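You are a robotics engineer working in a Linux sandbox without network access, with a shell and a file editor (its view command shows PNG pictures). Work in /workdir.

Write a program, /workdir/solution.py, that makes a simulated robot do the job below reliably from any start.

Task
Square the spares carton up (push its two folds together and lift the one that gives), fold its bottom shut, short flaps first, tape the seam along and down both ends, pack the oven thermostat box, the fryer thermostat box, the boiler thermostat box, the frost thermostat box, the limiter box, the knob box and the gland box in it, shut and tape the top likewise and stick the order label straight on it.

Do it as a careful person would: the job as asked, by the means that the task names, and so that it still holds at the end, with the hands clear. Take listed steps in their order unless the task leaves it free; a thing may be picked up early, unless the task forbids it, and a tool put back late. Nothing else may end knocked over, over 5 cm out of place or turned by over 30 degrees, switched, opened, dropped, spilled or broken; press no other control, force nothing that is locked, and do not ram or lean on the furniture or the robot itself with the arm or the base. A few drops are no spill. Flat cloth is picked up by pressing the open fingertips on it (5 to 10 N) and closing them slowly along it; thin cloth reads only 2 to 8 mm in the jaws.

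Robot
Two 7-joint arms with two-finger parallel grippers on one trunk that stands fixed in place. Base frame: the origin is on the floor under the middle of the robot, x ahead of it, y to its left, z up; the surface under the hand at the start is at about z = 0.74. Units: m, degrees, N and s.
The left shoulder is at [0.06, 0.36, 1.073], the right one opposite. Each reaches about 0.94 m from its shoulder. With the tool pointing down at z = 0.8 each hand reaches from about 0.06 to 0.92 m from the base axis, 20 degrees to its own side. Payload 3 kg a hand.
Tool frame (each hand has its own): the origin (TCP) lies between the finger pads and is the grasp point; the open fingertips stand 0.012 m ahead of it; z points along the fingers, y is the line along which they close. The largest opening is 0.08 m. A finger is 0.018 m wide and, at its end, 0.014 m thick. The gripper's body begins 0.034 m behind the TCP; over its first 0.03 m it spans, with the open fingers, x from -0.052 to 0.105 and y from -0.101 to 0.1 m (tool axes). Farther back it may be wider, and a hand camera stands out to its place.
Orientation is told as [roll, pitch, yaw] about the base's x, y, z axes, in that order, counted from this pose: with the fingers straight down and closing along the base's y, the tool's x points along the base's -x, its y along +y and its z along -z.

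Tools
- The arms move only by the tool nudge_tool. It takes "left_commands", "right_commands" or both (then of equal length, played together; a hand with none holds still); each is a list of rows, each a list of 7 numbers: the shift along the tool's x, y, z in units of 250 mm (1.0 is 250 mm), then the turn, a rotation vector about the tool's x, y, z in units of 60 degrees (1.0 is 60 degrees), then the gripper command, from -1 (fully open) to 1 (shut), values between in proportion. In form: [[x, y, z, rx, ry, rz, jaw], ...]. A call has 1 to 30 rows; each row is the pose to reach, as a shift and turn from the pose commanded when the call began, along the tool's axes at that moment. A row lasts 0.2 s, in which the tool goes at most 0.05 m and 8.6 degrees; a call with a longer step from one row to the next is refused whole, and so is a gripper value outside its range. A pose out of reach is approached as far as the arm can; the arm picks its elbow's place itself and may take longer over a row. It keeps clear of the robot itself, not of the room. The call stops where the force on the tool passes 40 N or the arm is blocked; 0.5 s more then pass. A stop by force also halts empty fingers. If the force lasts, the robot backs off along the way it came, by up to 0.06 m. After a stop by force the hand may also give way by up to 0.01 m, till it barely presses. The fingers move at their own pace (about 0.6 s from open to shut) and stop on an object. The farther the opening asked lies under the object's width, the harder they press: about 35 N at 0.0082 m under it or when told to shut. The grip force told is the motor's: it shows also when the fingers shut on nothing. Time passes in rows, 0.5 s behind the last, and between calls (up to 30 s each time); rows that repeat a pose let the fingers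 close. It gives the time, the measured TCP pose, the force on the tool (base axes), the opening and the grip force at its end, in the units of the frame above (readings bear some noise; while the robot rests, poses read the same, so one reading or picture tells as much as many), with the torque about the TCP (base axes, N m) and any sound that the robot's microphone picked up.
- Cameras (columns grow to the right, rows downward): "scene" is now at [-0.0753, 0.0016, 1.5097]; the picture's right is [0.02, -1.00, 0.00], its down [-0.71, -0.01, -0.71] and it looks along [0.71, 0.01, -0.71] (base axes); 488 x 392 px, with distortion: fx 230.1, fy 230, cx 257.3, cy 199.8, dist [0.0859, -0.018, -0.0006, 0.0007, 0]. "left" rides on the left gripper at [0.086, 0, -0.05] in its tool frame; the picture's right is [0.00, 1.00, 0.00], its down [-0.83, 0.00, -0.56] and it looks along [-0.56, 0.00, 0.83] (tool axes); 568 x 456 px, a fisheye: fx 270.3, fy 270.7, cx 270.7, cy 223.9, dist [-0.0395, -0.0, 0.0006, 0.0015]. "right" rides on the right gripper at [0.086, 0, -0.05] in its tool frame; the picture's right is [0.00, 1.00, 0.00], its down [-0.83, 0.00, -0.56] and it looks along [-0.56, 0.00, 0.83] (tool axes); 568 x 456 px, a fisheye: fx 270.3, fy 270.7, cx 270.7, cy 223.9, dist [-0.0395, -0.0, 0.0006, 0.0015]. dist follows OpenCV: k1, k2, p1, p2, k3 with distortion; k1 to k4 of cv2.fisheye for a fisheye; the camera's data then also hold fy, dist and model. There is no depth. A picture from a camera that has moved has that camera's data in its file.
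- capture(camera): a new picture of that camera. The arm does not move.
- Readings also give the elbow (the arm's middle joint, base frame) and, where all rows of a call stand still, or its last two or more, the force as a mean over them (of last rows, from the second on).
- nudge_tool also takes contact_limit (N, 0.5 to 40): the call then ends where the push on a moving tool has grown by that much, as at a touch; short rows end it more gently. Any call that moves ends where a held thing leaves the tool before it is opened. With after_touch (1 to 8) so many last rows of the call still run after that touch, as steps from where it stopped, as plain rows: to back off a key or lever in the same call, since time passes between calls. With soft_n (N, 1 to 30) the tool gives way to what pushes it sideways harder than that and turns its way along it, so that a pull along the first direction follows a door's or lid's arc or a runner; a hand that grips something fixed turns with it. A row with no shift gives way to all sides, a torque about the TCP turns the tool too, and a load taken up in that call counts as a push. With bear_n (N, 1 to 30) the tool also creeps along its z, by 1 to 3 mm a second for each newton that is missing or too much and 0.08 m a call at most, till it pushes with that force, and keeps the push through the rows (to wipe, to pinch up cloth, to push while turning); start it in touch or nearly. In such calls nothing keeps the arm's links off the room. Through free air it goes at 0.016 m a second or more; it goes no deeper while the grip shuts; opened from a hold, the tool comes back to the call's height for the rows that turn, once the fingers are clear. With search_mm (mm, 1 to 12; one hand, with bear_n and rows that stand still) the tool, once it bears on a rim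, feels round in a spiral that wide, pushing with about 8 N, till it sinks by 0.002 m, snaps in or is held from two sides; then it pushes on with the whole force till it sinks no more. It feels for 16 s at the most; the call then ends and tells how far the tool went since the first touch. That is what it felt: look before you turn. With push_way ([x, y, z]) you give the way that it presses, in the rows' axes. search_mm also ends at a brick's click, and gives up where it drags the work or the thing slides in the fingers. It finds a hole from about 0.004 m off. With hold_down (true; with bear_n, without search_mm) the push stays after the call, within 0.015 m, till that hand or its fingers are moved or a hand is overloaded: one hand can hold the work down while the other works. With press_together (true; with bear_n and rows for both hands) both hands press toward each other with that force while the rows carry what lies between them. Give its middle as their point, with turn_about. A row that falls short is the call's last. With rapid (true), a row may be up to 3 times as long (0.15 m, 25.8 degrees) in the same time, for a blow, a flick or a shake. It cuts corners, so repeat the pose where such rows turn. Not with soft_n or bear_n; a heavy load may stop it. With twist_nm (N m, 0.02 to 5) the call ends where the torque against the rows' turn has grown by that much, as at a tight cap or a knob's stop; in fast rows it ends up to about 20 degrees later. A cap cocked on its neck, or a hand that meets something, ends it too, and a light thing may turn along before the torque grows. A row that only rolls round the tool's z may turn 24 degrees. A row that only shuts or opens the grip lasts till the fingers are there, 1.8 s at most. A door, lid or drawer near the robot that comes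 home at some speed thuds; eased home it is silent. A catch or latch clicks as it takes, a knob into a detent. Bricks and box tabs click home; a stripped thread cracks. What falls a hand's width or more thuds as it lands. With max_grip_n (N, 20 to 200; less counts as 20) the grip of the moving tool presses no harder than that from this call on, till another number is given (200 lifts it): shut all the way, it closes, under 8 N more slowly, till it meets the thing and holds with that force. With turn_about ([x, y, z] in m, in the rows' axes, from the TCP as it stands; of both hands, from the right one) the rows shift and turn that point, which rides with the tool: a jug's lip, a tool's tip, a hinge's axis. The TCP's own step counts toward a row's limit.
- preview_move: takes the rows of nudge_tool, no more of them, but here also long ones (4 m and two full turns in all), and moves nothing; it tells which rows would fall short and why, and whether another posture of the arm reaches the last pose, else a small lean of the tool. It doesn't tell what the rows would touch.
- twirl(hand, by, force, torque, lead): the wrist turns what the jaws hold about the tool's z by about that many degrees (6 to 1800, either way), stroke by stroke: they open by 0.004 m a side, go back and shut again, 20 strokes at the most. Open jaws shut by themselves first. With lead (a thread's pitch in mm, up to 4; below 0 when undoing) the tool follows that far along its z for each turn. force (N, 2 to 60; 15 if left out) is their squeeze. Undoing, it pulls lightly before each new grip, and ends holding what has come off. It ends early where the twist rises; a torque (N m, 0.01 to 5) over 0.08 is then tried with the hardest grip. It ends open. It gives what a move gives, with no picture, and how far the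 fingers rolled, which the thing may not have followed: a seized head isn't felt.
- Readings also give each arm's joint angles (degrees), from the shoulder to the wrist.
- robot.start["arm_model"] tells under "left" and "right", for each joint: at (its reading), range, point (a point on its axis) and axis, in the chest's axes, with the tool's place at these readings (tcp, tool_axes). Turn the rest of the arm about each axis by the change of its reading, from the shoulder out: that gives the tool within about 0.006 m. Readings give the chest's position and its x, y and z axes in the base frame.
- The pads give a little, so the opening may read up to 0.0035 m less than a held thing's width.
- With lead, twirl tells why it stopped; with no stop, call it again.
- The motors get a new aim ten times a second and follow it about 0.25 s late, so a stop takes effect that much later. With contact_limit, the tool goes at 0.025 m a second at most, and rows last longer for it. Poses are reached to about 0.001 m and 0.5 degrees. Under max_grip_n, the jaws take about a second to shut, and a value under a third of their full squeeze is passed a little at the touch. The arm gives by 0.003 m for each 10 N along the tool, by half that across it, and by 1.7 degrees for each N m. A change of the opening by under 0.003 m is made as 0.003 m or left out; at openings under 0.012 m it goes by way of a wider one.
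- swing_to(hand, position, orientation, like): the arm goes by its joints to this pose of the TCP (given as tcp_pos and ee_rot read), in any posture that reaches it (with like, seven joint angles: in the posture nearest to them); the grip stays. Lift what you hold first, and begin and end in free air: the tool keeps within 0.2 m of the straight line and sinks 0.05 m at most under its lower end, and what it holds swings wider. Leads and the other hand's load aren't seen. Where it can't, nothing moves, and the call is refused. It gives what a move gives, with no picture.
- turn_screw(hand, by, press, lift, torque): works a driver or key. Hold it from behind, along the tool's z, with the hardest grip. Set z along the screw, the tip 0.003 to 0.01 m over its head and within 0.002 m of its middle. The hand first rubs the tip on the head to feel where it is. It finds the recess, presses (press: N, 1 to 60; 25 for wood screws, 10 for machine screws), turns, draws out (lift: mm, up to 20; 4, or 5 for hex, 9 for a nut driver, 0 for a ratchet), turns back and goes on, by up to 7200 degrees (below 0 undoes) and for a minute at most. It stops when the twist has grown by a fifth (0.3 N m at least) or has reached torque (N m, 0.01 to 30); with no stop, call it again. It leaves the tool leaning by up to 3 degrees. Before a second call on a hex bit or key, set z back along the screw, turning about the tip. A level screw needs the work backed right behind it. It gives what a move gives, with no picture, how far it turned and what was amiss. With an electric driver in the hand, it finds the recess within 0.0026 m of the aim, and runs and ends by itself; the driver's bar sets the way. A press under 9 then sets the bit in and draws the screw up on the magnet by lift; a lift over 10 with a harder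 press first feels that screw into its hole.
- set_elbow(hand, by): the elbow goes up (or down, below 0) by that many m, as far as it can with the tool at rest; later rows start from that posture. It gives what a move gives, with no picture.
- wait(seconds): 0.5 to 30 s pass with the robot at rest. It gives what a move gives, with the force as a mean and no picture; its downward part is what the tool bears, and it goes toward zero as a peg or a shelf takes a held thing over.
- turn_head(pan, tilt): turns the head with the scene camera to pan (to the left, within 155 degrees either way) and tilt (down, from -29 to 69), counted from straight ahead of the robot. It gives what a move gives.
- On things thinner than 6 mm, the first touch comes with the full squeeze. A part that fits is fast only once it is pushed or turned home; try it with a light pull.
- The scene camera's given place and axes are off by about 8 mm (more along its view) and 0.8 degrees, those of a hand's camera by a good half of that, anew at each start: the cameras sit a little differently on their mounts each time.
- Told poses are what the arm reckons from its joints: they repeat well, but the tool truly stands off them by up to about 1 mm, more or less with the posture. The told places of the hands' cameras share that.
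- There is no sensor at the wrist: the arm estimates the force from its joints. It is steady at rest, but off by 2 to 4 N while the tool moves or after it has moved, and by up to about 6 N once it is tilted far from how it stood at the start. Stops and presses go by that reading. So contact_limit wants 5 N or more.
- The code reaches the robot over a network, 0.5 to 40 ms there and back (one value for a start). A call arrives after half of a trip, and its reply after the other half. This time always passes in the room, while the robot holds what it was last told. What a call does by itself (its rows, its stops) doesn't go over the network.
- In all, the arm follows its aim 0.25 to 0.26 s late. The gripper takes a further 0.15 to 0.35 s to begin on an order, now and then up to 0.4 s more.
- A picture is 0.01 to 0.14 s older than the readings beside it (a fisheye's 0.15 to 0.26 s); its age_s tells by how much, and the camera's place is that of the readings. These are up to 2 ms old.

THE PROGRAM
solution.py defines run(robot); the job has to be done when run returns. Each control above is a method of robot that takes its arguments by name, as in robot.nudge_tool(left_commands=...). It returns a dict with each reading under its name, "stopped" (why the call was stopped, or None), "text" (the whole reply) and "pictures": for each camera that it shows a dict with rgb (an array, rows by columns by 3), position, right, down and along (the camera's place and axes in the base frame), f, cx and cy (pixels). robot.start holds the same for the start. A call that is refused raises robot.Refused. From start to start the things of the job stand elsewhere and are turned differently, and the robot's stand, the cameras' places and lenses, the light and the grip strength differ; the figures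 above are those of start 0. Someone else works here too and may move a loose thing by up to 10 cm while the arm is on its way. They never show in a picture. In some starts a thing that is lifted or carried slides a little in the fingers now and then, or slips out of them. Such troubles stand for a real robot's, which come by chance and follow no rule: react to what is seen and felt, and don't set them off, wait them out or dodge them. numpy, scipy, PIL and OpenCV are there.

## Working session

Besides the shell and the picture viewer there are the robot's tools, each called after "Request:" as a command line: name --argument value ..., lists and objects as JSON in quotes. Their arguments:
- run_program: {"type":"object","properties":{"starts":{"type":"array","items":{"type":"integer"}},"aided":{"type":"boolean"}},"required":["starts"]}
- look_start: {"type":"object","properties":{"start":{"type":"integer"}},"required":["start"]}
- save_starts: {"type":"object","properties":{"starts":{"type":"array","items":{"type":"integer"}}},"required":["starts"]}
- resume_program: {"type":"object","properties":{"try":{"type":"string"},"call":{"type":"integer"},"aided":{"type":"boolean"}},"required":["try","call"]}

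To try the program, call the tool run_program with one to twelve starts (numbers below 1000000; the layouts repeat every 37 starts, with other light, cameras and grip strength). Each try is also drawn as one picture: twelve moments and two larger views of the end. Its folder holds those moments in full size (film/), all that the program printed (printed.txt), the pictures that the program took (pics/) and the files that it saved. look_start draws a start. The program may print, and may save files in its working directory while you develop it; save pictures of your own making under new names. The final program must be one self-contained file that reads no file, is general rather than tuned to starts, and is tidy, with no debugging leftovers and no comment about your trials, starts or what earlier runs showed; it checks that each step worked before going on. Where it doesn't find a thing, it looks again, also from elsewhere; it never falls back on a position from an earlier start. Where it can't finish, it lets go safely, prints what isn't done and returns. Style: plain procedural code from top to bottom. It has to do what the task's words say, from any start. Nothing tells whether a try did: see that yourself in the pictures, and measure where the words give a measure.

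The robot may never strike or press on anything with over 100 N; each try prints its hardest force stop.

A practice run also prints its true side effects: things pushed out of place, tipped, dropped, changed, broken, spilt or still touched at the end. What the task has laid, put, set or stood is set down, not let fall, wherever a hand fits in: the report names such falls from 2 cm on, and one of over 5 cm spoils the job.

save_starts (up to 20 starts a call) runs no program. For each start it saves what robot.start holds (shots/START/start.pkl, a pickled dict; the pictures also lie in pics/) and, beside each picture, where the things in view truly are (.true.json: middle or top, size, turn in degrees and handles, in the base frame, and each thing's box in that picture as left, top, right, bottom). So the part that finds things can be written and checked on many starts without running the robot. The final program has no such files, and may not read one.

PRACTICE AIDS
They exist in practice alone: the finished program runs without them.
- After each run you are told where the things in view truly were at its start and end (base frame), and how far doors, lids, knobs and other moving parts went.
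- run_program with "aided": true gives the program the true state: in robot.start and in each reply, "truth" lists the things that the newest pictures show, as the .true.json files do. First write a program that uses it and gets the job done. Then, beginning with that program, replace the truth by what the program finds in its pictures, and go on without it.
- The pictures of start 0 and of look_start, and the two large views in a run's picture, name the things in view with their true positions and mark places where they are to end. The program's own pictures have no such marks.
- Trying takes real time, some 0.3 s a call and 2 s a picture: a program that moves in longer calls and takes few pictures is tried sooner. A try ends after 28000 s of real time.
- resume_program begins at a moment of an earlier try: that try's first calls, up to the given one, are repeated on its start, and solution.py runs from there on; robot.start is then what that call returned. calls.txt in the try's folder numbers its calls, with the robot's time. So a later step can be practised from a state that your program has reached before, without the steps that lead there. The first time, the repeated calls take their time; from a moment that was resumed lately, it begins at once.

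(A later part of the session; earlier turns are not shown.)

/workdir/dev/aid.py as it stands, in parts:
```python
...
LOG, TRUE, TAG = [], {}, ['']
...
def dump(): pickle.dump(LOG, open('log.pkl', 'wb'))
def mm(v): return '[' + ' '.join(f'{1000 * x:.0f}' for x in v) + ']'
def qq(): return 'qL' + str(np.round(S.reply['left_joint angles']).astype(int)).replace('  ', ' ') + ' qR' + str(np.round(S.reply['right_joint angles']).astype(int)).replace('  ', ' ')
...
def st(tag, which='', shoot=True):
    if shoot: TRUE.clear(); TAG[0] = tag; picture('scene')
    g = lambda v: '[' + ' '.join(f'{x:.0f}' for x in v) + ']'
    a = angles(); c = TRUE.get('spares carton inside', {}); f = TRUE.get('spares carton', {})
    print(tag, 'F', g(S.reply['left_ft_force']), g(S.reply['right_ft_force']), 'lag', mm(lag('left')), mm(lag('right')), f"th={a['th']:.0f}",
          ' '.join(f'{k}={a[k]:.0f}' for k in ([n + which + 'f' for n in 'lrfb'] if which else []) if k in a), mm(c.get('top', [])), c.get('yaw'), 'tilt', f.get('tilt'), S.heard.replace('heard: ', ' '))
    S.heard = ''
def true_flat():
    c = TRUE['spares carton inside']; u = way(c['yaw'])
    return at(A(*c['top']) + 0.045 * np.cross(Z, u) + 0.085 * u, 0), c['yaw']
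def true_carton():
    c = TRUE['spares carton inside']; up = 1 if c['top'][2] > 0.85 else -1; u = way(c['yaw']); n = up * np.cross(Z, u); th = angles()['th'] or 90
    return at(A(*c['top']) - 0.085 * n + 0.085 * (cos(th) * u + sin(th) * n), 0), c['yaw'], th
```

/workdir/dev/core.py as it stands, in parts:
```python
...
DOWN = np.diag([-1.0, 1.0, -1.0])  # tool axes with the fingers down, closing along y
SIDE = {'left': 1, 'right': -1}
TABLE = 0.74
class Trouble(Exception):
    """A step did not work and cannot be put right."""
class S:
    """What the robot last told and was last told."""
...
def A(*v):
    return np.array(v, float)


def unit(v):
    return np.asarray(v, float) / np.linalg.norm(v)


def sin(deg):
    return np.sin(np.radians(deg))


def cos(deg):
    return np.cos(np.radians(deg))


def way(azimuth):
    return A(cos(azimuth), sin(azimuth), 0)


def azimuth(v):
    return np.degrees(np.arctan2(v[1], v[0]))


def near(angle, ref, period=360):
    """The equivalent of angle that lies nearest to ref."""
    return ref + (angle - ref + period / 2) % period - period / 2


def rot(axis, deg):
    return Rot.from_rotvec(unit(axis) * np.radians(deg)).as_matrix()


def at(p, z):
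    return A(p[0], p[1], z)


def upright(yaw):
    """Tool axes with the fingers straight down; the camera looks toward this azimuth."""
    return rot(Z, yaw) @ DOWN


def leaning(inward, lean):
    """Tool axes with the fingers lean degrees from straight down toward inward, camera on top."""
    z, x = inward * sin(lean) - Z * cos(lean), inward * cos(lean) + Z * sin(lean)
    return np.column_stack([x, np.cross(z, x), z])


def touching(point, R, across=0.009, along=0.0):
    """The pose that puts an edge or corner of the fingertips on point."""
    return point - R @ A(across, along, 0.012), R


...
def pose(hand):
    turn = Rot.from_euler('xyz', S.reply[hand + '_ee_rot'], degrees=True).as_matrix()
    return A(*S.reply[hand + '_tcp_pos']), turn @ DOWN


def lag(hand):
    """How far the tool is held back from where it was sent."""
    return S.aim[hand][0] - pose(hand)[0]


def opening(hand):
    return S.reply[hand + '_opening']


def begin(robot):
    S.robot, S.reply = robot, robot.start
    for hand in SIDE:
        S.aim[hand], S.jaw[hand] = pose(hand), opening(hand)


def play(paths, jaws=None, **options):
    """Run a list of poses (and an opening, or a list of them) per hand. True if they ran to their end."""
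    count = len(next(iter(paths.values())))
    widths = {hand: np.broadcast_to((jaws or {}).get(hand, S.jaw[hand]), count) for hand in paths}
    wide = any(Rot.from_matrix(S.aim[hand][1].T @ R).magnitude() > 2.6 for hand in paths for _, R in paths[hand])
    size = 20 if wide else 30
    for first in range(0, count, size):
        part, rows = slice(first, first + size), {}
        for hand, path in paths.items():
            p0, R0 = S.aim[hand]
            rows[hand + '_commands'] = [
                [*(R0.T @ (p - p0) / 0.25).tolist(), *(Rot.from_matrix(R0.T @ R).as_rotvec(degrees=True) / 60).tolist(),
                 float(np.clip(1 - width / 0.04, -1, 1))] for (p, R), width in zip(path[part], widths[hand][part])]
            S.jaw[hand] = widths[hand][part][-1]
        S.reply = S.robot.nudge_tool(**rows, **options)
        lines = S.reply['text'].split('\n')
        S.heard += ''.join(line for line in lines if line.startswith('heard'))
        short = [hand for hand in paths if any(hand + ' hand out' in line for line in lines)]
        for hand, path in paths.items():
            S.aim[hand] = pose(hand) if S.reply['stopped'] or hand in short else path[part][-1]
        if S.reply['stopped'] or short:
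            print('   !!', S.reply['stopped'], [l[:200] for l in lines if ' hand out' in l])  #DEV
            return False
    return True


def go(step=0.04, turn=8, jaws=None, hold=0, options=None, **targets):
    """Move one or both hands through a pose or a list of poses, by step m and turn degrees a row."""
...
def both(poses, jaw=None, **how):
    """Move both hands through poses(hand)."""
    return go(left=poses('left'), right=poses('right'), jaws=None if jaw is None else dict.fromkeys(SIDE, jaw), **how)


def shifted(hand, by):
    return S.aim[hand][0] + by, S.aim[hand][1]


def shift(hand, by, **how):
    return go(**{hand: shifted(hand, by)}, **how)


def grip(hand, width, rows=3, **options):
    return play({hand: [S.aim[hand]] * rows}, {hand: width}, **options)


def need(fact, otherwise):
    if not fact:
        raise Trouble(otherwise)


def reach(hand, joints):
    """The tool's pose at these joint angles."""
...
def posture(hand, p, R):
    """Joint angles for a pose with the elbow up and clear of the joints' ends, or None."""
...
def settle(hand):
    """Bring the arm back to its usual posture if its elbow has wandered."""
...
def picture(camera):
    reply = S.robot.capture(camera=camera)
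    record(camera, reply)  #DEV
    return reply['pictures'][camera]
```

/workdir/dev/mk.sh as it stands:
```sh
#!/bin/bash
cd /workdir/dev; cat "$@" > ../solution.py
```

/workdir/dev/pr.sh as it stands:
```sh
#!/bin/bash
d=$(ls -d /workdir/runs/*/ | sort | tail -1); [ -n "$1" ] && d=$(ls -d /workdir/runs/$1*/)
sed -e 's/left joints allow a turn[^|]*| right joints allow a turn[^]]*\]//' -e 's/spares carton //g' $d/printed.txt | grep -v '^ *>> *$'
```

View /workdir/shots/5/pics/000_scene.png

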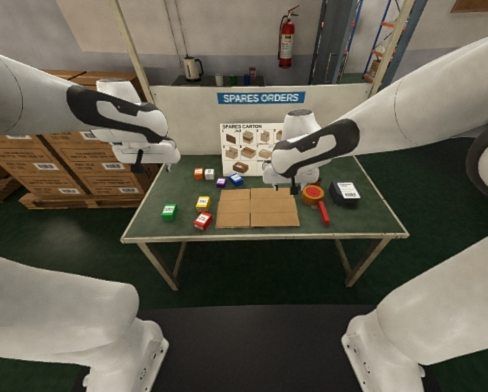

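```bash
cd /workdir/dev; cat > job.py <<'E'

# ---------------------------------------------------------------- the carton

LONG, WIDE, CARD, FLAP = 0.120, 0.085, 0.004, 0.085  # half the inside length and width; thickness; length of a flap
BOTTOM_UP, TOP_UP = 0.929, 0.847  # height of the shut upper face, either way up


def inward(hand, line=Y):
    """The direction along line that leads from this hand's side to the middle."""
    return -SIDE[hand] * line * np.sign(line[1])


def stand_back(spot):
    """Both hands rise and go to the sides of the spot, looking at it."""
    def path(hand):
        p, R = S.aim[hand]
        rest = at(spot, 1.0) - 0.33 * inward(hand)
        high = max(p[2], 1.0)
        return [(at(p, high), R), (at(rest, high), leaning(inward(hand), 78)), (rest, leaning(inward(hand), 78))]
    both(path, jaw=0.08)
    for hand in SIDE:
        settle(hand)


def clasp(axis, most):
    """Close both hands in along the axis until they press firmly on what is between them."""
    for _ in range(int(most / 0.002)):
        if sum(lag(hand) @ inward(hand, axis) for hand in SIDE) > 0.008:
            return True
        both(lambda hand: shifted(hand, 0.002 * inward(hand, axis)), hold=1)
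    return False


def carry(legs, step=0.012, turn=4):
    """Move both hands as one body; a leg is the place of their middle and their turn from now."""
    middle = (S.aim['left'][0] + S.aim['right'][0]) / 2
    return both(lambda hand: [(p + T @ (S.aim[hand][0] - middle), T @ S.aim[hand][1]) for p, T in legs], step=step, turn=turn)


def half_span(opened):
    """Half the distance between the two folds of a tube that is opened by this angle."""
    return np.sqrt(LONG ** 2 + WIDE ** 2 + 2 * LONG * WIDE * cos(opened))


def square_up(middle, yaw, spot):
    """Push the folds together, lift the right one, open the tube to its stop and stand it bottom up."""
    u = way(yaw)
    middle = middle - 0.018 * np.cross(Z, u)
    corner = at(middle, TABLE + CARD + 0.001) + (LONG - WIDE) * u

    def lying(opened, rocked, push, leans):
        folds = {'left': corner + 2 * LONG * (Z * sin(rocked) - u * cos(rocked)),
                 'right': corner + 2 * WIDE * (u * cos(opened - rocked) + Z * sin(opened - rocked))}
        return {hand: touching(folds[hand] + SIDE[hand] * push * unit(folds['right'] - folds['left']), leaning(SIDE[hand] * u, lean))
                for hand, lean in zip(SIDE, leans)}

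    def hanging(opened, leans):
        height = TABLE + 0.02 + 2 * LONG * WIDE * sin(opened) / half_span(opened)
        return {hand: touching(at(middle, height) - SIDE[hand] * half_span(opened) * u, leaning(SIDE[hand] * u, lean))
                for hand, lean in zip(SIDE, leans)}

    def at_folds(push, z):
        return lambda hand: (lying(2, 0, push, (10, 10))[hand][0] + z * Z, leaning(SIDE[hand] * u, 10))

    both(at_folds(-0.015, 0.12), jaw=0.03)
    for hand in SIDE:
        settle(hand)
    both(at_folds(-0.008, 0.015), step=0.02)
    both(at_folds(-0.008, 0), step=0.004, hold=1)
    both(at_folds(0.01, 0), step=0.004, hold=1)
    st('push')  #DEV
    stages = [lying(8, 0, 0.01, (10, 10)), lying(20, 0, 0.01, (10, 10)), lying(30, 3, 0.004, (11, 11)), lying(40, 10, 0.003, (15, 11)),
              lying(50, 17, 0.002, (22, 15)), hanging(62, (30, 22)), hanging(76, (42, 32)), hanging(90, (54, 42)),
              hanging(105, (64, 52)), hanging(120, (74, 62)), hanging(135, (80, 70))]
    for part in (stages[:4], stages[4:8], stages[8:]):
        both(lambda hand: [stage[hand] for stage in part], step=0.008, turn=4)
        st('open')  #DEV
    need(clasp(u, 0.02), 'the carton did not open between the hands')
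    st('clasp')  #DEV
    held = (S.aim['left'][0] + S.aim['right'][0]) / 2
    over = at(spot, 0.98) - 0.04 * X
    carry([(at(held, 0.95), np.eye(3)), (over, rot(Z, -90 - yaw))])
    carry([(over, rot(Y, roll)) for roll in (30, 60, 90)])
    st('rolled'); print(qq())  #DEV
    carry([(at(over, 0.897), np.eye(3))])
    st('down')  #DEV

    def standing(hand, opened, clear=0.0):
        R = S.aim[hand][1]
        if opened > 90:
            fold = LONG * way(-opened + 180) - WIDE * X
        else:
            fold = LONG * Y - WIDE * way(opened - 90)
        centre = spot - 0.04 * X * max(0, opened - 90) / 45
        return touching(at(centre, 0.897) + SIDE[hand] * (fold + clear * Y), R)

    both(lambda hand: [standing(hand, opened) for opened in (125, 110, 90, 75)], step=0.008)
    st('eased', 't'); print(qq())  #DEV
    both(lambda hand: standing(hand, 60, 0.03), step=0.008)
    st('free', 't')  #DEV


def on_flap(hinge, inn, angle, radius):
    """A point on the outer face of a flap that is folded in by angle."""
    return hinge + radius * (inn * sin(angle) + Z * cos(angle)) + CARD * (Z * sin(angle) - inn * cos(angle))


def crease_shorts(centre, yaw, top):
    """Fold both short flaps in with spread fingertips, which also squares the loose tube."""
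    def fingers(hand, angle, back=0.0):
        inn = inward(hand, way(yaw))
        hinge = at(centre, top - 0.0065) - (LONG + back) * inn
        return touching(on_flap(hinge, inn, angle, 0.03), leaning(inn, 72), -0.009)

    both(lambda hand: fingers(hand, 0, 0.06), jaw=0.06)
    both(lambda hand: [fingers(hand, angle) for angle in (0, 20, 40, 60, 80, 105)], step=0.006, hold=1)
    st('creased', 'b')  #DEV
    both(lambda hand: [fingers(hand, 70), fingers(hand, 35), fingers(hand, 35, 0.06)], step=0.012)


def trap_shorts(centre, yaw, top, start):
    """One finger of each hand folds a short flap in while the other draws the near long flap over it."""
    ahead = np.cross(inward('right', way(yaw)), Z)

    def fingers(hand, angle, width=0.08, roll=22, back=0.0):
        inn = inward(hand, way(yaw))
        R = rot(np.cross(Z, ahead), roll) @ leaning(inn, 72)
        hinge = at(centre, top - 0.0065) - (LONG + back) * inn + (0.066 - WIDE) * ahead
        return touching(on_flap(hinge, inn, angle, 0.028), R, -0.009, -np.sign(R[2, 1]) * (width / 2 + 0.014))

    def curl(widths, rolls, angles):
        ahead_widths = np.append(widths[1:], widths[-1])
        play({hand: [fingers(hand, *row) for row in zip(angles, widths, rolls)] for hand in SIDE}, dict.fromkeys(SIDE, ahead_widths))

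    both(lambda hand: fingers(hand, start, back=0.05), jaw=0.08)
    both(lambda hand: [fingers(hand, angle) for angle in np.linspace(start, 108, 6)], step=0.006, hold=1)
    st('held', 'bt'[top < 0.9])  #DEV
    curl(np.r_[np.linspace(0.078, 0.068, 8), np.linspace(0.064, 0.012, 15), 0.012], np.r_[np.linspace(26, 58, 8), [60] * 16], [108] * 24)
    st('curled', 'bt'[top < 0.9]); print(qq(), opening('left'), opening('right'))  #DEV
    curl(np.linspace(0.018, 0.08, 12), np.linspace(59, 40, 12), np.linspace(106, 96, 12))
    both(lambda hand: [fingers(hand, 66, roll=40), fingers(hand, 66, roll=40, back=0.07)], step=0.01)
    st('trapped', 'bt'[top < 0.9])  #DEV


def quarter_turn(centre, yaw, top, spot, sense):
    """Two fingertips push the long walls near opposite corners until the seam has turned to the other table axis."""
    end = 90 * round(yaw / 90) + 90 * sense

    def finger(hand, share, gap=0.0):
        along = way(yaw + share * (end - yaw))
        lengthwise = along * np.sign(way((yaw + end) / 2) @ (sense * X * -1 + Y)) if abs(sin(yaw)) > 0.7 else along * np.sign(way(yaw) @ X) * sense
        arm = 0.1 * lengthwise + sense * (WIDE + CARD + gap) * np.cross(lengthwise, Z)
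        return arm

    raise NotImplementedError
E
python3 - <<'E'
import numpy as np
print(np.sqrt(.12**2+.085**2+2*.12*.085*np.cos(np.radians(135))))
E
```

```text
0.08485294139742258
```

```bash
cd /workdir/dev; python3 - <<'E'
s=open('job.py').read()
s=s[:s.index('def quarter_turn')]
s+='''def quarter_turn(centre, yaw, top, spot):
    """Two fingertips push the walls near opposite corners until the carton has turned left by a quarter."""
    askew = near(yaw, 0, 90)
    deep, broad = (WIDE, LONG) if abs(sin(yaw)) > 0.7 else (LONG, WIDE)

    def finger(hand, share, gap=0.0, back=0.0):
        arm = rot(Z, askew + share * (90 - askew)) @ A(deep + CARD + gap, broad - 0.014 + back, 0)
        point = at(centre + share * (spot - centre) + SIDE[hand] * arm, top - 0.012)
        return touching(point, leaning(inward(hand, way(90 + askew * (1 - share))), 68), 0.009, 0.014)

    both(lambda hand: [finger(hand, 0, 0.012, 0.07), finger(hand, 0, 0.012)], jaw=0)
    both(lambda hand: [finger(hand, share) for share in np.linspace(0, 1, 19)], step=0.012, hold=1)
    both(lambda hand: finger(hand, 1, 0.06), step=0.02)
    st('turned', 'bt'[top < 0.9])  #DEV


def crease_longs(centre, yaw, top):
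    """Fold both long flaps down on the short ones, the right one first."""
    def fingers(hand, angles, back=0.0, up=0.0):
        inn, angle = inward(hand, way(yaw + 90)), angles[hand == 'right']
        hinge = at(centre, top - 0.0025 + up) - (WIDE + back) * inn
        return touching(on_flap(hinge, inn, angle, 0.062 - 0.006 * sin(angle)), leaning(inn, 55), 0.009 if angle < 35 else -0.009)

    both(lambda hand: fingers(hand, (-15, 25), 0.03), jaw=0.06)
    both(lambda hand: [fingers(hand, angles) for angles in ((-15, 25), (0, 38), (15, 50), (30, 62), (50, 75), (75, 88), (95, 95))], step=0.006, hold=1)
    st('longs', 'bt'[top < 0.9])  #DEV
    both(lambda hand: [fingers(hand, (angle, angle)) for angle in (80, 60, 40, 25)] + [fingers(hand, (25, 25), 0.06, 0.04)], step=0.012)
    st('creased', 'bt'[top < 0.9])  #DEV


def hold_shut(centre, yaw, top):
    """The left hand closes down on both long flaps, near the robot's end."""
    along = way(near(yaw, 0, 180))
    R = upright(azimuth(along))

    def tent(angle):
        return at(centre - 0.095 * along, top + 0.0095 + 0.072 * cos(angle) + CARD * sin(angle)), R

    angles = np.arange(45, 97, 3)
    gaps = np.minimum(0.08, 2 * (WIDE - 0.072 * sin(np.minimum(angles + 3, 90)) + CARD * cos(np.minimum(angles + 3, 90))))
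    go(left=[(at(S.aim['left'][0], top + 0.14), S.aim['left'][1]), (tent(0)[0] + 0.04 * Z, R)], jaws={'left': 0.08})
    settle('left')
    go(left=tent(42), step=0.012)
    play({'left': [tent(angle) for angle in angles]}, {'left': gaps})
    st('tent', 'bt'[top < 0.9])  #DEV


# ---------------------------------------------------------------- the tape gun

ROLLER, ROLLER_R = A(-0.182, -0.035, 0), 0.0125  # the roller's middle in the tool frame, and its radius


def take_gun(place, yaw):
    R = upright(yaw)
    go(right=[(at(S.aim['right'][0], 1.02), S.aim['right'][1]), (at(place, 1.0), R)], jaws={'right': 0.06})
    settle('right')
    go(right=(at(place, 0.81), R))
    go(right=(at(place, 0.769), R), step=0.012, hold=1)
    grip('right', 0, 4, max_grip_n=200)
    need(0.017 < opening('right') < 0.026, 'the tape gun was not in the jaws')
    go(right=(at(place, 0.95), R), step=0.02)


def put_gun_back(place, yaw):
    R = upright(yaw)
    go(right=[(at(S.aim['right'][0], 1.1) - 0.15 * Y, S.aim['right'][1]), (at(place, 1.0), R), (at(place, 0.79), R)])
    go(right=(at(place, 0.7695) - 0.002 * way(yaw), R), step=0.005, hold=1)
    grip('right', 0.06)
    shift('right', 0.2 * Z)


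def tape(centre, yaw, top):
    """Run the gun up the far end, along the seam and down the near end, and cut the tape there."""
    along = way(near(yaw, 0, 180))
    end, leftward = LONG + CARD, np.cross(Z, along)

    def gun(x, z, slope, sag=0.0):
        R = rot(leftward, -slope) @ np.column_stack([Z, along, leftward])
        return at(centre + x * along, top + z) - R @ ROLLER, R @ rot(Z, -sag)

    start = gun(end + 0.03, 0.09, 3)
    go(right=[(at(S.aim['right'][0], start[0][2]), upright(0)), (start[0] - 0.12 * leftward, start[1]), start])
    settle('right')
    print(qq())  #DEV
    go(right=gun(end + 0.03, -0.054, 3), step=0.02)
    go(right=gun(end + ROLLER_R - 0.02, -0.054, 3), step=0.003, hold=2)
    st('far'); print(opening('right'))  #DEV
    go(right=gun(end + ROLLER_R - 0.02, 0.0145, 3), step=0.005, hold=1)
    go(right=[gun(end - 0.01, 0.011, 10), gun(end - 0.07, 0.011, 10)], step=0.005, hold=1)
    st('begun', 'bt'[top < 0.9]); print(opening('right'))  #DEV

    R = leaning(-leftward, 58)
    press = touching(at(centre - 0.035 * along + 0.056 * leftward, top), R, -0.009)[0]
    shift('left', 0.04 * Z, step=0.01)
    go(left=[(at(centre - 0.115 * along + 0.17 * leftward, top + 0.1), S.aim['left'][1]), (press + 0.05 * Z, R)], jaws={'left': 0.08})
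    go(left=(press - 0.0065 * Z, R), step=0.008, hold=1)

    go(right=[gun(0.008 - end, 0.0095, 10), gun(-end - 0.005, 0.0155, 10), gun(-end - 0.022, 0.0135, 10)], step=0.012)
    go(right=[gun(-end - 0.025, 0.0095, 50, 4), gun(-end - 0.025, 0.0015, 101, 9)], hold=2)
    sag = max(0, (opening('right') - 0.0218) / 0.0003)
    st('round', 'bt'[top < 0.9]); print(opening('right'), sag, qq())  #DEV
    touch = 0.008 - end - ROLLER_R
    go(right=[gun(-end - 0.025, -0.0065, 101, sag), gun(touch, -0.0065, 101, sag)], step=0.004, hold=1)
    go(right=gun(touch, -0.054, 101, sag), step=0.005, hold=1)
    st('near'); print(opening('right'))  #DEV
    S.heard = ''
    go(right=[gun(touch, -0.054, slope) for slope in (80, 60, 50, 42)] + [gun(touch - 0.002, -0.054, 36)], step=0.005, turn=4, hold=2)
    need('snap' in S.heard, 'the tape was not cut')
    go(right=gun(-end - 0.06, -0.054, 36), step=0.008)
    shift('left', 0.05 * Z, step=0.01)
    st('taped', 'bt'[top < 0.9])  #DEV


def flip(centre, yaw, spot):
    """Press the long walls between both hands and turn the carton over."""
    line = way(near(yaw, 0, 180) + 90)

    def hands(hand, middle, across, turned, half):
        inn = inward(hand, across)
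        dip = -20 * cos(turned)
        R = rot(across, turned - 180) @ leaning(inn, 90 - dip)
        return middle - (half + 0.012 * cos(dip) + 0.009 * abs(sin(dip))) * inn, R

    low, high = at(centre, 0.876), at(spot, 0.945)
    for hand in SIDE:
        print(posture(hand, *hands(hand, low, line, 0, 0.2)))  #DEV
    both(lambda hand: [hands(hand, at(centre, 1.0), line, 180, 0.25), hands(hand, at(centre, 1.0), line, 0, 0.25), hands(hand, low, line, 0, 0.17)], jaw=0.07)
    print(qq())  #DEV
    both(lambda hand: hands(hand, low, line, 0, WIDE + CARD + 0.008), step=0.02)
    both(lambda hand: hands(hand, low, line, 0, WIDE + CARD - 0.002), step=0.004, hold=1)
    need(clasp(line, 0.012), 'the carton was not between the hands')
    half = (S.aim['left'][0] - S.aim['right'][0]) @ line / 2 - 0.012 * cos(20) - 0.009 * sin(20)
    st('clasp'); print(half)  #DEV
    both(lambda hand: [hands(hand, at(centre, 0.945), line, 0, half), hands(hand, high, Y, 0, half)], step=0.012)
    both(lambda hand: [hands(hand, high, Y, turned, half) for turned in range(6, 181, 6)], step=0.012, hold=1)
    st('over'); print(qq())  #DEV
    both(lambda hand: hands(hand, at(spot, 0.81), Y, 180, half), step=0.012)
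    both(lambda hand: hands(hand, at(spot, 0.7945), Y, 180, half), step=0.004, hold=1)
    st('down')  #DEV
    both(lambda hand: hands(hand, at(spot, 0.7945), Y, 180, half + 0.02), step=0.004)
    both(lambda hand: hands(hand, at(spot, 0.85), Y, 180, half + 0.07), step=0.02)
    st('flipped', 't')  #DEV


def splay(centre, yaw):
    """Bend both long top flaps outward, so that they lead the hand in."""
    def fingers(hand, out, z):
        inn = inward(hand, way(yaw + 90))
        return at(centre - out * inn, z), upright(azimuth(inn))

    both(lambda hand: [fingers(hand, 0.2, 1.0), fingers(hand, 0.064, 0.98), fingers(hand, 0.064, 0.917)], jaw=0.06)
    both(lambda hand: fingers(hand, WIDE + 0.023, 0.917), step=0.006, hold=1)
    st('splayed', 't')  #DEV
    both(lambda hand: [fingers(hand, 0.075, 0.917), fingers(hand, 0.075, 0.98), fingers(hand, 0.2, 1.0)], step=0.02)
    st('splayed', 't')  #DEV
'''
open('job.py','w').write(s)
E
cat >> aid.py <<'E'
def see_carton(top):
    TRUE.clear(); TAG[0] = 'look'; picture('scene')
    c, yaw, th = true_carton(); print('   carton', mm(c), yaw, th); return c, yaw
def see_gun():
    t = TRUE.get('red tape gun')
    if not t: picture('right'); t = TRUE['red tape gun']
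    return at(A(*t['centre']) + rot(Z, t['yaw']) @ A(-0.042, -0.017, 0), 0), t['yaw']
class Count:
    def __init__(s, robot, n): s.r, s.n = robot, n
    def __getattr__(s, k):
        v = getattr(s.r, k)
        if k in ('start', 'Refused'): return v
        def f(**a):
            out = v(**a); s.n += 1; return out
        return f
E
cat > main.py <<'E'

FROM, CALL, UNTIL = 'start', 0, 'tape1'
SPOT, GUN = A(0.63, 0.0, 0), None
def run(robot):
    global SPOT, GUN
    robot = Count(robot, CALL); begin(robot); on = [False]
    def stage(name):
        if name == FROM: on[0] = True
        if on[0]: print('==', name, 'call', robot.n, 't', S.reply['clock'])
        if name == UNTIL: on[0] = False
        return on[0]
    try:
        if stage('start'):
            go(left=(A(0.45, 0.45, 1.1), DOWN), right=(A(0.45, -0.45, 1.1), DOWN)); picture('scene')
            middle, yaw = true_flat(); SPOT = A(0.63, np.clip(middle[1] - 0.03, -0.08, 0.08), 0); GUN = see_gun(); print(SPOT, GUN)
            square_up(middle, yaw, SPOT); stand_back(SPOT)
        if stage('shorts'):
            crease_shorts(*see_carton(BOTTOM_UP), BOTTOM_UP); stand_back(SPOT)
        if stage('trap'):
            trap_shorts(*see_carton(BOTTOM_UP), BOTTOM_UP, 40); stand_back(SPOT)
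        if stage('turn1'):
            quarter_turn(*see_carton(BOTTOM_UP), BOTTOM_UP, SPOT); stand_back(SPOT)
        if stage('longs1'):
            crease_longs(*see_carton(BOTTOM_UP), BOTTOM_UP); stand_back(SPOT)
        if stage('tape1'):
            c = see_carton(BOTTOM_UP); GUN = see_gun(); take_gun(*GUN); hold_shut(*c, BOTTOM_UP); tape(*c, BOTTOM_UP); put_gun_back(*GUN); stand_back(SPOT)
        if stage('flip'):
            flip(*see_carton(BOTTOM_UP), SPOT); stand_back(SPOT)
        if stage('splay'):
            splay(*see_carton(TOP_UP)); stand_back(SPOT)
        if stage('turn2'):
            quarter_turn(*see_carton(TOP_UP), TOP_UP, SPOT); stand_back(SPOT)
        stage('pack')
    except Trouble as e: print('TROUBLE', e)
    dump()
E
./mk.sh core.py aid.py job.py main.py
```

```text
(no output)
```

Request:
run_program --starts '[5]' --aided true

```text
start 5: the program crashed; ended at 76 s after 45 calls; force stops 0; side effects: none; picture: runs/049_start5/film.png
truly, at the start (base frame, m): spares carton middle [0.635, 0.07, 0.742], turned -90.0 degrees; oven thermostat box middle [0.53, 0.245, 0.76], turned -113.0 degrees; spares carton inside top [0.59, 0.07, 0.828], turned -90.0 degrees; fryer thermostat box middle [0.645, 0.265, 0.76], turned -93.0 degrees; boiler thermostat box middle [0.841, 0.105, 0.76], turned 126.0 degrees; frost thermostat box middle [0.593, 0.42, 0.76], turned 90.0 degrees; limiter box middle [0.909, 0.337, 0.758], turned 97.0 degrees; knob box middle [0.897, 0.27, 0.761], turned -177.0 degrees; gland box middle [0.822, 0.192, 0.755], turned 82.0 degrees; order label middle [0.675, -0.485, 0.815], turned -90.0 degrees; spares carton back bottom flap middle [0.541, -0.1, 0.752], turned to 0.0 degrees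 (shut 90.0, open 0.0); spares carton back wall middle [0.635, -0.1, 0.752], turned to 178.0 degrees (shut 90.0, open 0.0); spares carton front bottom flap middle [0.541, 0.07, 0.742], turned to 0.0 degrees (shut 90.0, open 0.0); spares carton back top flap middle [0.729, -0.1, 0.752], turned to 0.0 degrees (shut 90.0, open 0.0); red tape gun middle [0.654, -0.325, 0.769], turned 0.0 degrees; spares carton left bottom flap middle [0.545, 0.105, 0.749], turned to 0.0 degrees (shut 90.0, open 0.0)
truly, at the end (base frame, m): spares carton middle [0.491, 0.157, 0.855], turned -81.0 degrees; oven thermostat box middle [0.53, 0.245, 0.76], turned -113.0 degrees; spares carton inside top [0.46, 0.07, 0.886], turned -81.0 degrees; fryer thermostat box middle [0.645, 0.265, 0.76], turned -93.0 degrees; boiler thermostat box middle [0.841, 0.105, 0.76], turned 126.0 degrees; frost thermostat box middle [0.593, 0.42, 0.76], turned 90.0 degrees; limiter box middle [0.909, 0.337, 0.758], turned 97.0 degrees; knob box middle [0.897, 0.27, 0.761], turned -177.0 degrees; gland box middle [0.822, 0.192, 0.755], turned 82.0 degrees; order label middle [0.675, -0.485, 0.815], turned -90.0 degrees; spares carton left top flap middle [0.587, 0.128, 0.97], turned to 0.0 degrees (shut 90.0, open 0.0); spares carton front top flap middle [0.584, 0.172, 0.855], turned to -0.1 degrees (shut 90.0, open 0.0); spares carton left wall middle [0.498, 0.114, 0.97], turned to 69.1 degrees (shut 90.0, open 0.0); spares carton back wall middle [0.518, -0.014, 0.856], turned to 110.9 degrees (shut 90.0, open 0.0); spares carton back top flap middle [0.611, 0.001, 0.856], turned to -0.0 degrees (shut 90.0, open 0.0); spares carton left bottom flap middle [0.409, 0.1, 0.97], turned to 0.0 degrees (shut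 90.0, open 0.0)
truly, parts that move: spares carton back bottom flap turns from 90 (shut) to 0 (open) degrees: 0 at the start, 0 to 0 on the way, -0 at the end; spares carton back wall turns from 90 (shut) to 0 (open) degrees: 178 at the start, 45 to 178 on the way, 110.9 at the end; spares carton front bottom flap turns from 90 (shut) to 0 (open) degrees: 0 at the start, 0 to 1.3 on the way, 1.3 at the end; spares carton back top flap turns from 90 (shut) to 0 (open) degrees: 0 at the start, 0 to 0 on the way, -0 at the end; spares carton left bottom flap turns from 90 (shut) to 0 (open) degrees: 0 at the start, 0 to 0 on the way, 0 at the end; spares carton left wall turns from 90 (shut) to 0 (open) degrees: 2 at the start, 2 to 135 on the way, 69.1 at the end; spares carton left top flap turns from 90 (shut) to 0 (open) degrees: 0 at the start, 0 to 0 on the way, 0 at the end; spares carton right bottom flap turns from 90 (shut) to 0 (open) degrees: -0 at the start, -0 to -0 on the way, 0 at the end
1 -2] lag [-108 -61 -26] [0 0 0] th=70 lbf=0 [460 68 885] -81.0 tilt 70 
   !! None ['right hand out of reach, approached as far as the arm can: row 1 (row 1: joint 2, 7 at its end (1 is at the shoulder); short by 0.005 m and 3.0 degrees)']
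   !! None ['right hand out of reach, approached as far as the arm can: row 4 (row 4: joint 2, 7 at its end (1 is at the shoulder); short by 0.012 m and 4.0 degrees)']
   settle left [ -7.   4.  -2. 137.  73.  89. -67.] [-13.  23.   0. 114.  73.  90.  42.]
== trap call 40 t 72.5
   carton [459 39 0] -81.0 69.1
   !! None ['right hand out of reach, approached as far as the arm can: row 1 (row 1: joint 2, 7 at its end (1 is at the shoulder); short by 0.019 m and 3.0 degrees)']
   !! None ['right hand out of reach, approached as far as the arm can: row 4 (row 4: joint 2, 7 at its end (1 is at the shoulder); short by 0.006 m and 2.0 degrees)']
held F [-2 -0 -3] [-4 -0 -3] lag [-217 -115 -19] [0 0 0] th=69 lbf=0 [460 70 886] -81.0 tilt 69 
Traceback (most recent call last):
  File "solution.py", line 576, in run
    trap_shorts(*see_carton(BOTTOM_UP), BOTTOM_UP, 40); stand_back(SPOT)
    ~~~~~~~~~~~^^^^^^^^^^^^^^^^^^^^^^^^^^^^^^^^^^^^^^^
  File "solution.py", line 395, in trap_shorts
    curl(np.r_[np.linspace(0.078, 0.068, 8), np.linspace(0.064, 0.012, 15), 0.012], np.r_[np.linspace(26, 58, 8), [60] * 16], [108] * 24)
    ~~~~^^^^^^^^^^^^^^^^^^^^^^^^^^^^^^^^^^^^^^^^^^^^^^^^^^^^^^^^^^^^^^^^^^^^^^^^^^^^^^^^^^^^^^^^^^^^^^^^^^^^^^^^^^^^^^^^^^^^^^^^^^^^^^^^^
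  File "solution.py", line 390, in curl
    play({hand: [fingers(hand, *row) for row in zip(angles, widths, rolls)] for hand in SIDE}, dict.fromkeys(SIDE, ahead_widths))
    ~~~~^^^^^^^^^^^^^^^^^^^^^^^^^^^^^^^^^^^^^^^^^^^^^^^^^^^^^^^^^^^^^^^^^^^^^^^^^^^^^^^^^^^^^^^^^^^^^^^^^^^^^^^^^^^^^^^^^^^^^^^^^
  File "solution.py", line 121, in play
    S.reply = S.robot.nudge_tool(**rows, **options)
              ~~~~~~~~~~~~~~~~~~^^^^^^^^^^^^^^^^^^^
  File "solution.py", line 256, in f
    out = v(**a); s.n += 1; return out
Refused: row 1 steps farther than a row can; nothing moved
```

```bash
cd /workdir; dev/pr.sh | head -30 | cut -c1-260; python3 dev/lp.py 1.6 4 0:8 s:150,90,350,260
```

```text
== start call 0 t 0.0
[ 0.63  -0.045  0.   ] (array([ 0.612, -0.342,  0.   ]), 0.0)
push F [-2 17 0] [-0 -18 1] lag [-1 -9 1] [-1 9 0] th=2  [591 70 829] -90.0 tilt 0 
open F [-1 3 -2] [-0 -7 1] lag [-1 -2 -0] [-0 3 0] th=40  [591 52 848] -90.0 tilt 10 
open F [-2 1 -2] [-2 -2 -2] lag [0 -0 -0] [-0 1 0] th=89  [590 -15 898] -90.0 tilt 35 
open F [-2 2 1] [-4 -2 -0] lag [-1 -1 -1] [0 0 -1] th=134  [591 -73 889] -90.0 tilt 52 
clasp F [-5 11 4] [-6 -7 1] lag [-1 -6 -1] [-1 4 -1] th=135  [592 -74 889] -90.0 tilt 52 
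   !! None ['right hand out of reach, approached as far as the arm can: row 9 (row 9: joint 7 at its end (1 is at the shoulder); short by 0.001 m and 3.0 degrees)']
rolled F [-3 0 -0] [-4 -4 -2] lag [0 -1 -0] [0 0 0] th=119  [575 -48 860] 79.0 tilt 92 
qL[ -52  72  76 119  34  41 -157] qR[ 35 39 -40 108 90 118 119]
down F [-3 -0 -1] [-6 -0 -3] lag [55 -11 -22] [1 -1 0] th=130  [545 11 799] 96.0 tilt 123 
   !! None ['right hand out of reach, approached as far as the arm can: row 11 (row 11: joint 7 at its end (1 is at the shoulder); short by 0.006 m and 0.0 degrees)']
eased F [-3 -3 -2] [-6 -0 -2] lag [28 21 -46] [0 0 0] th=110 btf=-0 [544 25 827] 99.0 tilt 110 
qL[ -64  72  75 134  35  39 -164] qR[ 20 55 -29 88 90 117 119]
   !! None ['right hand out of reach, approached as far as the arm can: row 1 (row 1: joint 7 at its end (1 is at the shoulder); short by 0.003 m and 0.0 degrees)']
free F [-4 -4 -3] [-6 1 -2] lag [35 66 -46] [0 0 0] th=109 ftf=-0 btf=-0 [544 27 829] 99.0 tilt 109 
   !! None ['right hand out of reach, approached as far as the arm can: row 1 (row 1: joint 7 at its end (1 is at the shoulder); short by 0.032 m and 0.0 degrees)']
   settle left [ -62.   70.   76.  130.   35.   41. -161.] [ -7.  21.   0. 120.  76.  93. -98.]
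   settle right [ 21.  56. -31.  88.  90. 118. 119.] [ -54.   89.   72.   94.    4.   70. -206.]
== shorts call 33 t 64.6
   carton [461 36 0] -81.0 73.0
   !! None ['right hand out of reach, approached as far as the arm can: row 5 (row 5: joint 2, 7 at its end (1 is at the shoulder); short by 0.004 m and 3.0 degrees)']
   !! None ['right hand out of reach, approached as far as the arm can: row 2 (row 2: joint 2, 7 at its end (1 is at the shoulder); short by 0.005 m and 3.0 degrees)']
creased F [-2 -1 -3] [-5 1 -2] lag [-108 -61 -26] [0 0 0] th=70 lbf=0 [460 68 885] -81.0 tilt 70 
   !! None ['right hand out of reach, approached as far as the arm can: row 1 (row 1: joint 2, 7 at its end (1 is at the shoulder); short by 0.005 m and 3.0 degrees)']
   !! None ['right hand out of reach, approached as far as the arm can: row 4 (row 4: joint 2, 7 at its end (1 is at the shoulder); short by 0.012 m and 4.0 degrees)']
   settle left [ -7.   4.  -2. 137.  73.  89. -67.] [-13.  23.   0. 114.  73.  90.  42.]
== trap call 40 t 72.5
   carton [459 39 0] -81.0 69.1
   !! None ['right hand out of reach, approached as far as the arm can: row 1 (row 1: joint 2, 7 at its end (1 is at the shoulder); short by 0.019 m and 3.0 degrees)']
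/workdir/runs/049_start5/ 8 (544, 1280, 3)
```

View /workdir/view/a.png

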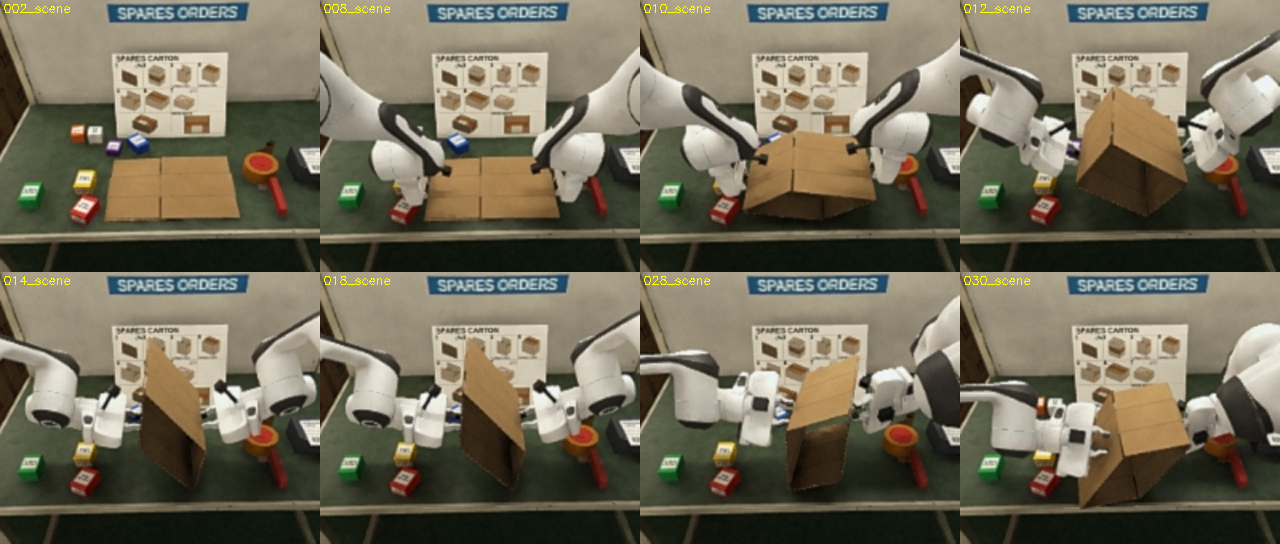

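```bash
cd /workdir/dev; cat > offl.py <<'E'
import pickle, types
exec(open('/workdir/dev/core.py').read())
def load(n=5):
    S.robot = types.SimpleNamespace(start=pickle.load(open(f'/workdir/shots/{n}/start.pkl','rb'))); begin(S.robot)
load()
np.set_printoptions(precision=3, suppress=True, linewidth=160)
E
python3 - <<'E'
exec(open('/workdir/dev/offl.py').read())
for h,q in (('left',[-52,72,76,119,34,41,-157]),('right',[35,39,-40,108,90,118,119]),('left',[-27,30,40,120,59,44,50])):
    p,R=reach(h,A(*q)); print(p); print(R.T)
for h in SIDE: print(S.robot.start['arm_model'][h]['range'], S.robot.start['arm_model'][h]['at'])
L=pickle.load(open('/workdir/runs/049_start5/log.pkl','rb'))
for e in L[:9]: print(e['tag'], [(np.round(e['pose'][h][0],3), np.round(e['pose'][h][1][:,0],2)) for h in SIDE])
E
cat /workdir/runs/049_start5/calls.txt | sed -n 14,30p
```

```text
[0.589 0.048 0.982]
[[ 0.576 -0.088 -0.813]
 [ 0.8   -0.145  0.583]
 [-0.169 -0.985 -0.013]]
[ 0.588 -0.138  0.982]
[[ 0.934  0.335  0.125]
 [ 0.127  0.014 -0.992]
 [-0.334  0.942 -0.029]]
[0.619 0.14  0.906]
[[-0.013 -0.559  0.829]
 [-1.     0.003 -0.014]
 [ 0.006 -0.829 -0.559]]
[[-164.0, 164.0], [-99.0, 99.0], [-164.0, 164.0], [6.0, 174.0], [-164.0, 164.0], [-33.0, 179.0], [-209.0, 119.0]] [-0.9, -9.28, 0.22, 131.47, 0.04, 57.82, -0.68]
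[[-164.0, 164.0], [-99.0, 99.0], [-164.0, 164.0], [6.0, 174.0], [-164.0, 164.0], [-33.0, 179.0], [-209.0, 119.0]] [22.55, -3.35, 4.37, 134.51, 0.22, 48.81, 26.75]
14 21.4 s nudge_tool
15 22.3 s nudge_tool
16 23.2 s nudge_tool
17 23.3 s capture
18 25.4 s nudge_tool
19 29.9 s nudge_tool
20 34.5 s nudge_tool
21 39.0 s nudge_tool
22 43.6 s nudge_tool
23 45.9 s nudge_tool
24 46.0 s capture
25 48.0 s nudge_tool
26 48.0 s capture
27 51.0 s nudge_tool
28 51.0 s capture
29 51.7 s nudge_tool
30 51.7 s captureTraceback (most recent call last):
  File "<stdin>", line 5, in <module>
FileNotFoundError: [Errno 2] No such file or directory: '/workdir/runs/049_start5/log.pkl'
```

```bash
cd /workdir/dev; cat >> offl.py <<'E'
import json, glob
def truth(n):
    T = {}
    for f in sorted(glob.glob(f'/workdir/shots/{n}/pics/*.true.json')):
        t = json.load(open(f)); t = t.get('things', t) if isinstance(t, dict) else t
        T.update({x['name']: x for x in t})
    return T
def flat_of(T):
    c = T['spares carton inside']; u = way(c['yaw'])
    return at(A(*c['top']) + 0.045 * np.cross(Z, u) + 0.085 * u, 0), c['yaw']
E
python3 - <<'E'
exec(open('/workdir/dev/offl.py').read())
for n in range(37):
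    T=truth(n)
    try: m,yaw=flat_of(T); g=T['red tape gun']
    except KeyError as e: print(n,'missing',e); continue
    u=way(yaw); v=np.cross(Z,u); roll=at(A(*g['centre'])+rot(Z,g['yaw'])@A(0.036,0.01,0),0)
    d=roll-(m+0.205*u)
    bs=[(at(A(*t['centre']),0)-(m-0.205*u)) for k,t in T.items() if k.endswith('box')]
    bs=[(round(-1000*b@u),round(1000*b@v)) for b in bs if -b@u<0.16 and abs(b@v+0.018)<0.09]
    print(n,'roll out',round(1000*d@u),'along',round(1000*d@v),'cam dist',round(1000*np.hypot(d@u-0.11,d@v+0.018)),'boxes',bs)
E
```

```text
0 missing 'red tape gun'
1 missing 'red tape gun'
2 missing 'red tape gun'
3 missing 'red tape gun'
4 missing 'red tape gun'
5 roll out 95 along 55 cam dist 75 boxes [(55, -105), (75, 10)]
6 missing 'red tape gun'
7 missing 'red tape gun'
8 missing 'red tape gun'
9 roll out 95 along 55 cam dist 75 boxes [(75, -100), (66, -15), (72, 61)]
10 roll out 94 along 164 cam dist 183 boxes [(78, -72), (71, 29)]
11 missing 'red tape gun'
12 missing 'red tape gun'
13 roll out 73 along -151 cam dist 138 boxes [(114, 38)]
14 roll out 95 along 55 cam dist 75 boxes [(72, 0), (157, 44)]
15 missing 'red tape gun'
16 missing 'red tape gun'
17 roll out 95 along 55 cam dist 75 boxes [(113, -13)]
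18 missing 'red tape gun'
19 missing 'red tape gun'
20 roll out 95 along 55 cam dist 75 boxes [(63, 2)]
21 missing 'red tape gun'
22 missing 'red tape gun'
23 roll out 63 along -96 cam dist 91 boxes [(112, 29)]
24 roll out 95 along 55 cam dist 75 boxes [(75, -100), (59, -3)]
25 missing 'red tape gun'
26 roll out 102 along -6 cam dist 14 boxes [(111, -25)]
27 roll out 90 along 38 cam dist 59 boxes [(82, -12)]
28 missing 'red tape gun'
29 missing 'red tape gun'
30 missing 'red tape gun'
31 missing 'red tape gun'
32 missing 'red tape gun'
33 missing 'red tape gun'
34 missing 'red tape gun'
35 missing 'red tape gun'
36 missing 'red tape gun'
```

```bash
cd /workdir/dev; python3 - <<'E'
exec(open('/workdir/dev/offl.py').read())
def minq7(hand,p,R):
    low,high=np.array(S.robot.start['arm_model'][hand]['range']).T; high=high.copy(); high[6]=200; s=SIDE[hand]
    def err(q):
        p1,R1=reach(hand,q); return np.r_[1000*(p-p1),300*Rot.from_matrix(R@R1.T).as_rotvec(),0.002*(q[6]+0)]
    f=least_squares(err,A(20,30,0,110,80*s*-1*-1 if hand=='left' else 80,100,110),bounds=(low+2,high-2),max_nfev=300)
    return np.round(f.x), round(np.linalg.norm(f.fun[:6]),1)
for hand in SIDE:
  for x in (0.52,0.59,0.66):
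    for y in (0.03,0.09,0.2):
      for lean in (90,110):
        R=rot(Y,90)@leaning(-SIDE[hand]*Y,lean)
        print(hand,x,y,lean,*minq7(hand,A(x,SIDE[hand]*y,0.897),R))
  break
E
```

```text
left 0.52 0.03 90 [-19.  37.  37. 128.  94.  67. 108.] 0.0
left 0.52 0.03 110 [-35.  43.  55. 135. 116.  53.  88.] 0.0
left 0.52 0.09 90 [-17.  32.  26. 131.  91.  76. 109.] 0.0
left 0.52 0.09 110 [-35.  34.  46. 140. 112.  63.  95.] 0.0
left 0.52 0.2 90 [ 15.  30. -22. 131.  90. 101. 110.] 0.0
left 0.52 0.2 110 [-40.  27.  35. 143.  98.  73. 101.] 0.0
left 0.59 0.03 90 [-10.  40.  26. 115.  92.  70. 115.] 0.0
left 0.59 0.03 110 [-22.  40.  41. 124. 114.  57.  98.] 0.0
left 0.59 0.09 90 [ -9.  37.  18. 118.  90.  78. 116.] 0.0
left 0.59 0.09 110 [-37.  44.  49. 128. 104.  54.  99.] 0.0
left 0.59 0.2 90 [  7.  36. -14. 118.  90.  99. 116.] 0.0
left 0.59 0.2 110 [-33.  33.  30. 131.  97.  71. 107.] 0.0
left 0.66 0.03 90 [ -4.  47.  20. 101.  90.  72. 123.] 0.0
left 0.66 0.03 110 [-18.  47.  39. 111. 108.  54. 106.] 0.0
left 0.66 0.09 90 [ -3.  44.  11. 104.  90.  81. 123.] 0.0
left 0.66 0.09 110 [-28.  46.  42. 115. 101.  55. 108.] 0.0
left 0.66 0.2 90 [  2.  43.  -9. 104.  90.  97. 123.] 0.0
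left 0.66 0.2 110 [-25.  38.  25. 118.  97.  70. 113.] 0.0
```

```bash
cd /workdir/dev; python3 - <<'E'
s=open('core.py').read()
s=s.replace("""        short = [hand for hand in paths if any(hand + ' hand out' in line for line in lines)]
        for hand, path in paths.items():
            S.aim[hand] = pose(hand) if S.reply['stopped'] or hand in short else path[part][-1]
        if S.reply['stopped'] or short:
""","""        cut_short = S.reply['stopped'] or 'hand out of reach' in S.reply['text']
        for hand, path in paths.items():
            S.aim[hand] = pose(hand) if cut_short else path[part][-1]
        if cut_short:
""")
s=s.replace("""  #DEV
            return False""","""  #DEV
            raise Trouble('stopped')  #DEV
            return False""")
open('core.py','w').write(s)
s=open('job.py').read()
a=s.index("    def lying(");b=s.index("    both(at_folds(-0.015")
s=s[:a]+'''    def edge(hand, point, lean):
        return touching(point, leaning(SIDE[hand] * u, lean) @ rot(Z, 180), -0.009)

    def lying(opened, rocked, push, leans, up=0.0):
        folds = {'left': corner + 2 * LONG * (Z * sin(rocked) - u * cos(rocked)),
                 'right': corner + 2 * WIDE * (u * cos(opened - rocked) + Z * sin(opened - rocked))}
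        squeeze = push * unit(folds['right'] - folds['left'])
        return {hand: edge(hand, folds[hand] + SIDE[hand] * squeeze + up * Z, lean) for hand, lean in zip(SIDE, leans)}

    def hanging(opened, leans):
        height = TABLE + 0.02 + 2 * LONG * WIDE * sin(opened) / half_span(opened)
        return {hand: edge(hand, at(middle, height) - SIDE[hand] * half_span(opened) * u, lean) for hand, lean in zip(SIDE, leans)}

    def at_folds(push, up):
        return lying(2, 0, push, (8, 8), up).get

'''+s[b:]
s=s.replace("lying(8, 0, 0.01, (10, 10)), lying(20, 0, 0.01, (10, 10)), lying(30, 3, 0.004, (11, 11)), lying(40, 10, 0.003, (15, 11))","lying(8, 0, 0.01, (8, 8)), lying(20, 0, 0.01, (8, 8)), lying(30, 3, 0.004, (11, 11)), lying(40, 10, 0.003, (15, 11))")
s=s.replace("return touching(at(centre, 0.897) + SIDE[hand] * (fold + clear * Y), R)","return touching(at(centre, 0.897) + SIDE[hand] * (fold + clear * Y), R, -0.009)")
s=s.replace("    both(at_folds(0.01, 0), step=0.004, hold=1)\n","    st('low')  #DEV\n    both(at_folds(0.01, 0), step=0.004, hold=1)\n")
open('job.py','w').write(s)
s=open('main.py').read()
s=s.replace("    except Trouble as e: print('TROUBLE', e)\n    dump()","    except Trouble as e: print('TROUBLE', e, qq()); st('end', 'b')\n    finally: dump()")
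open('main.py','w').write(s)
E
./mk.sh core.py aid.py job.py main.py
```

```text
(no output)
```

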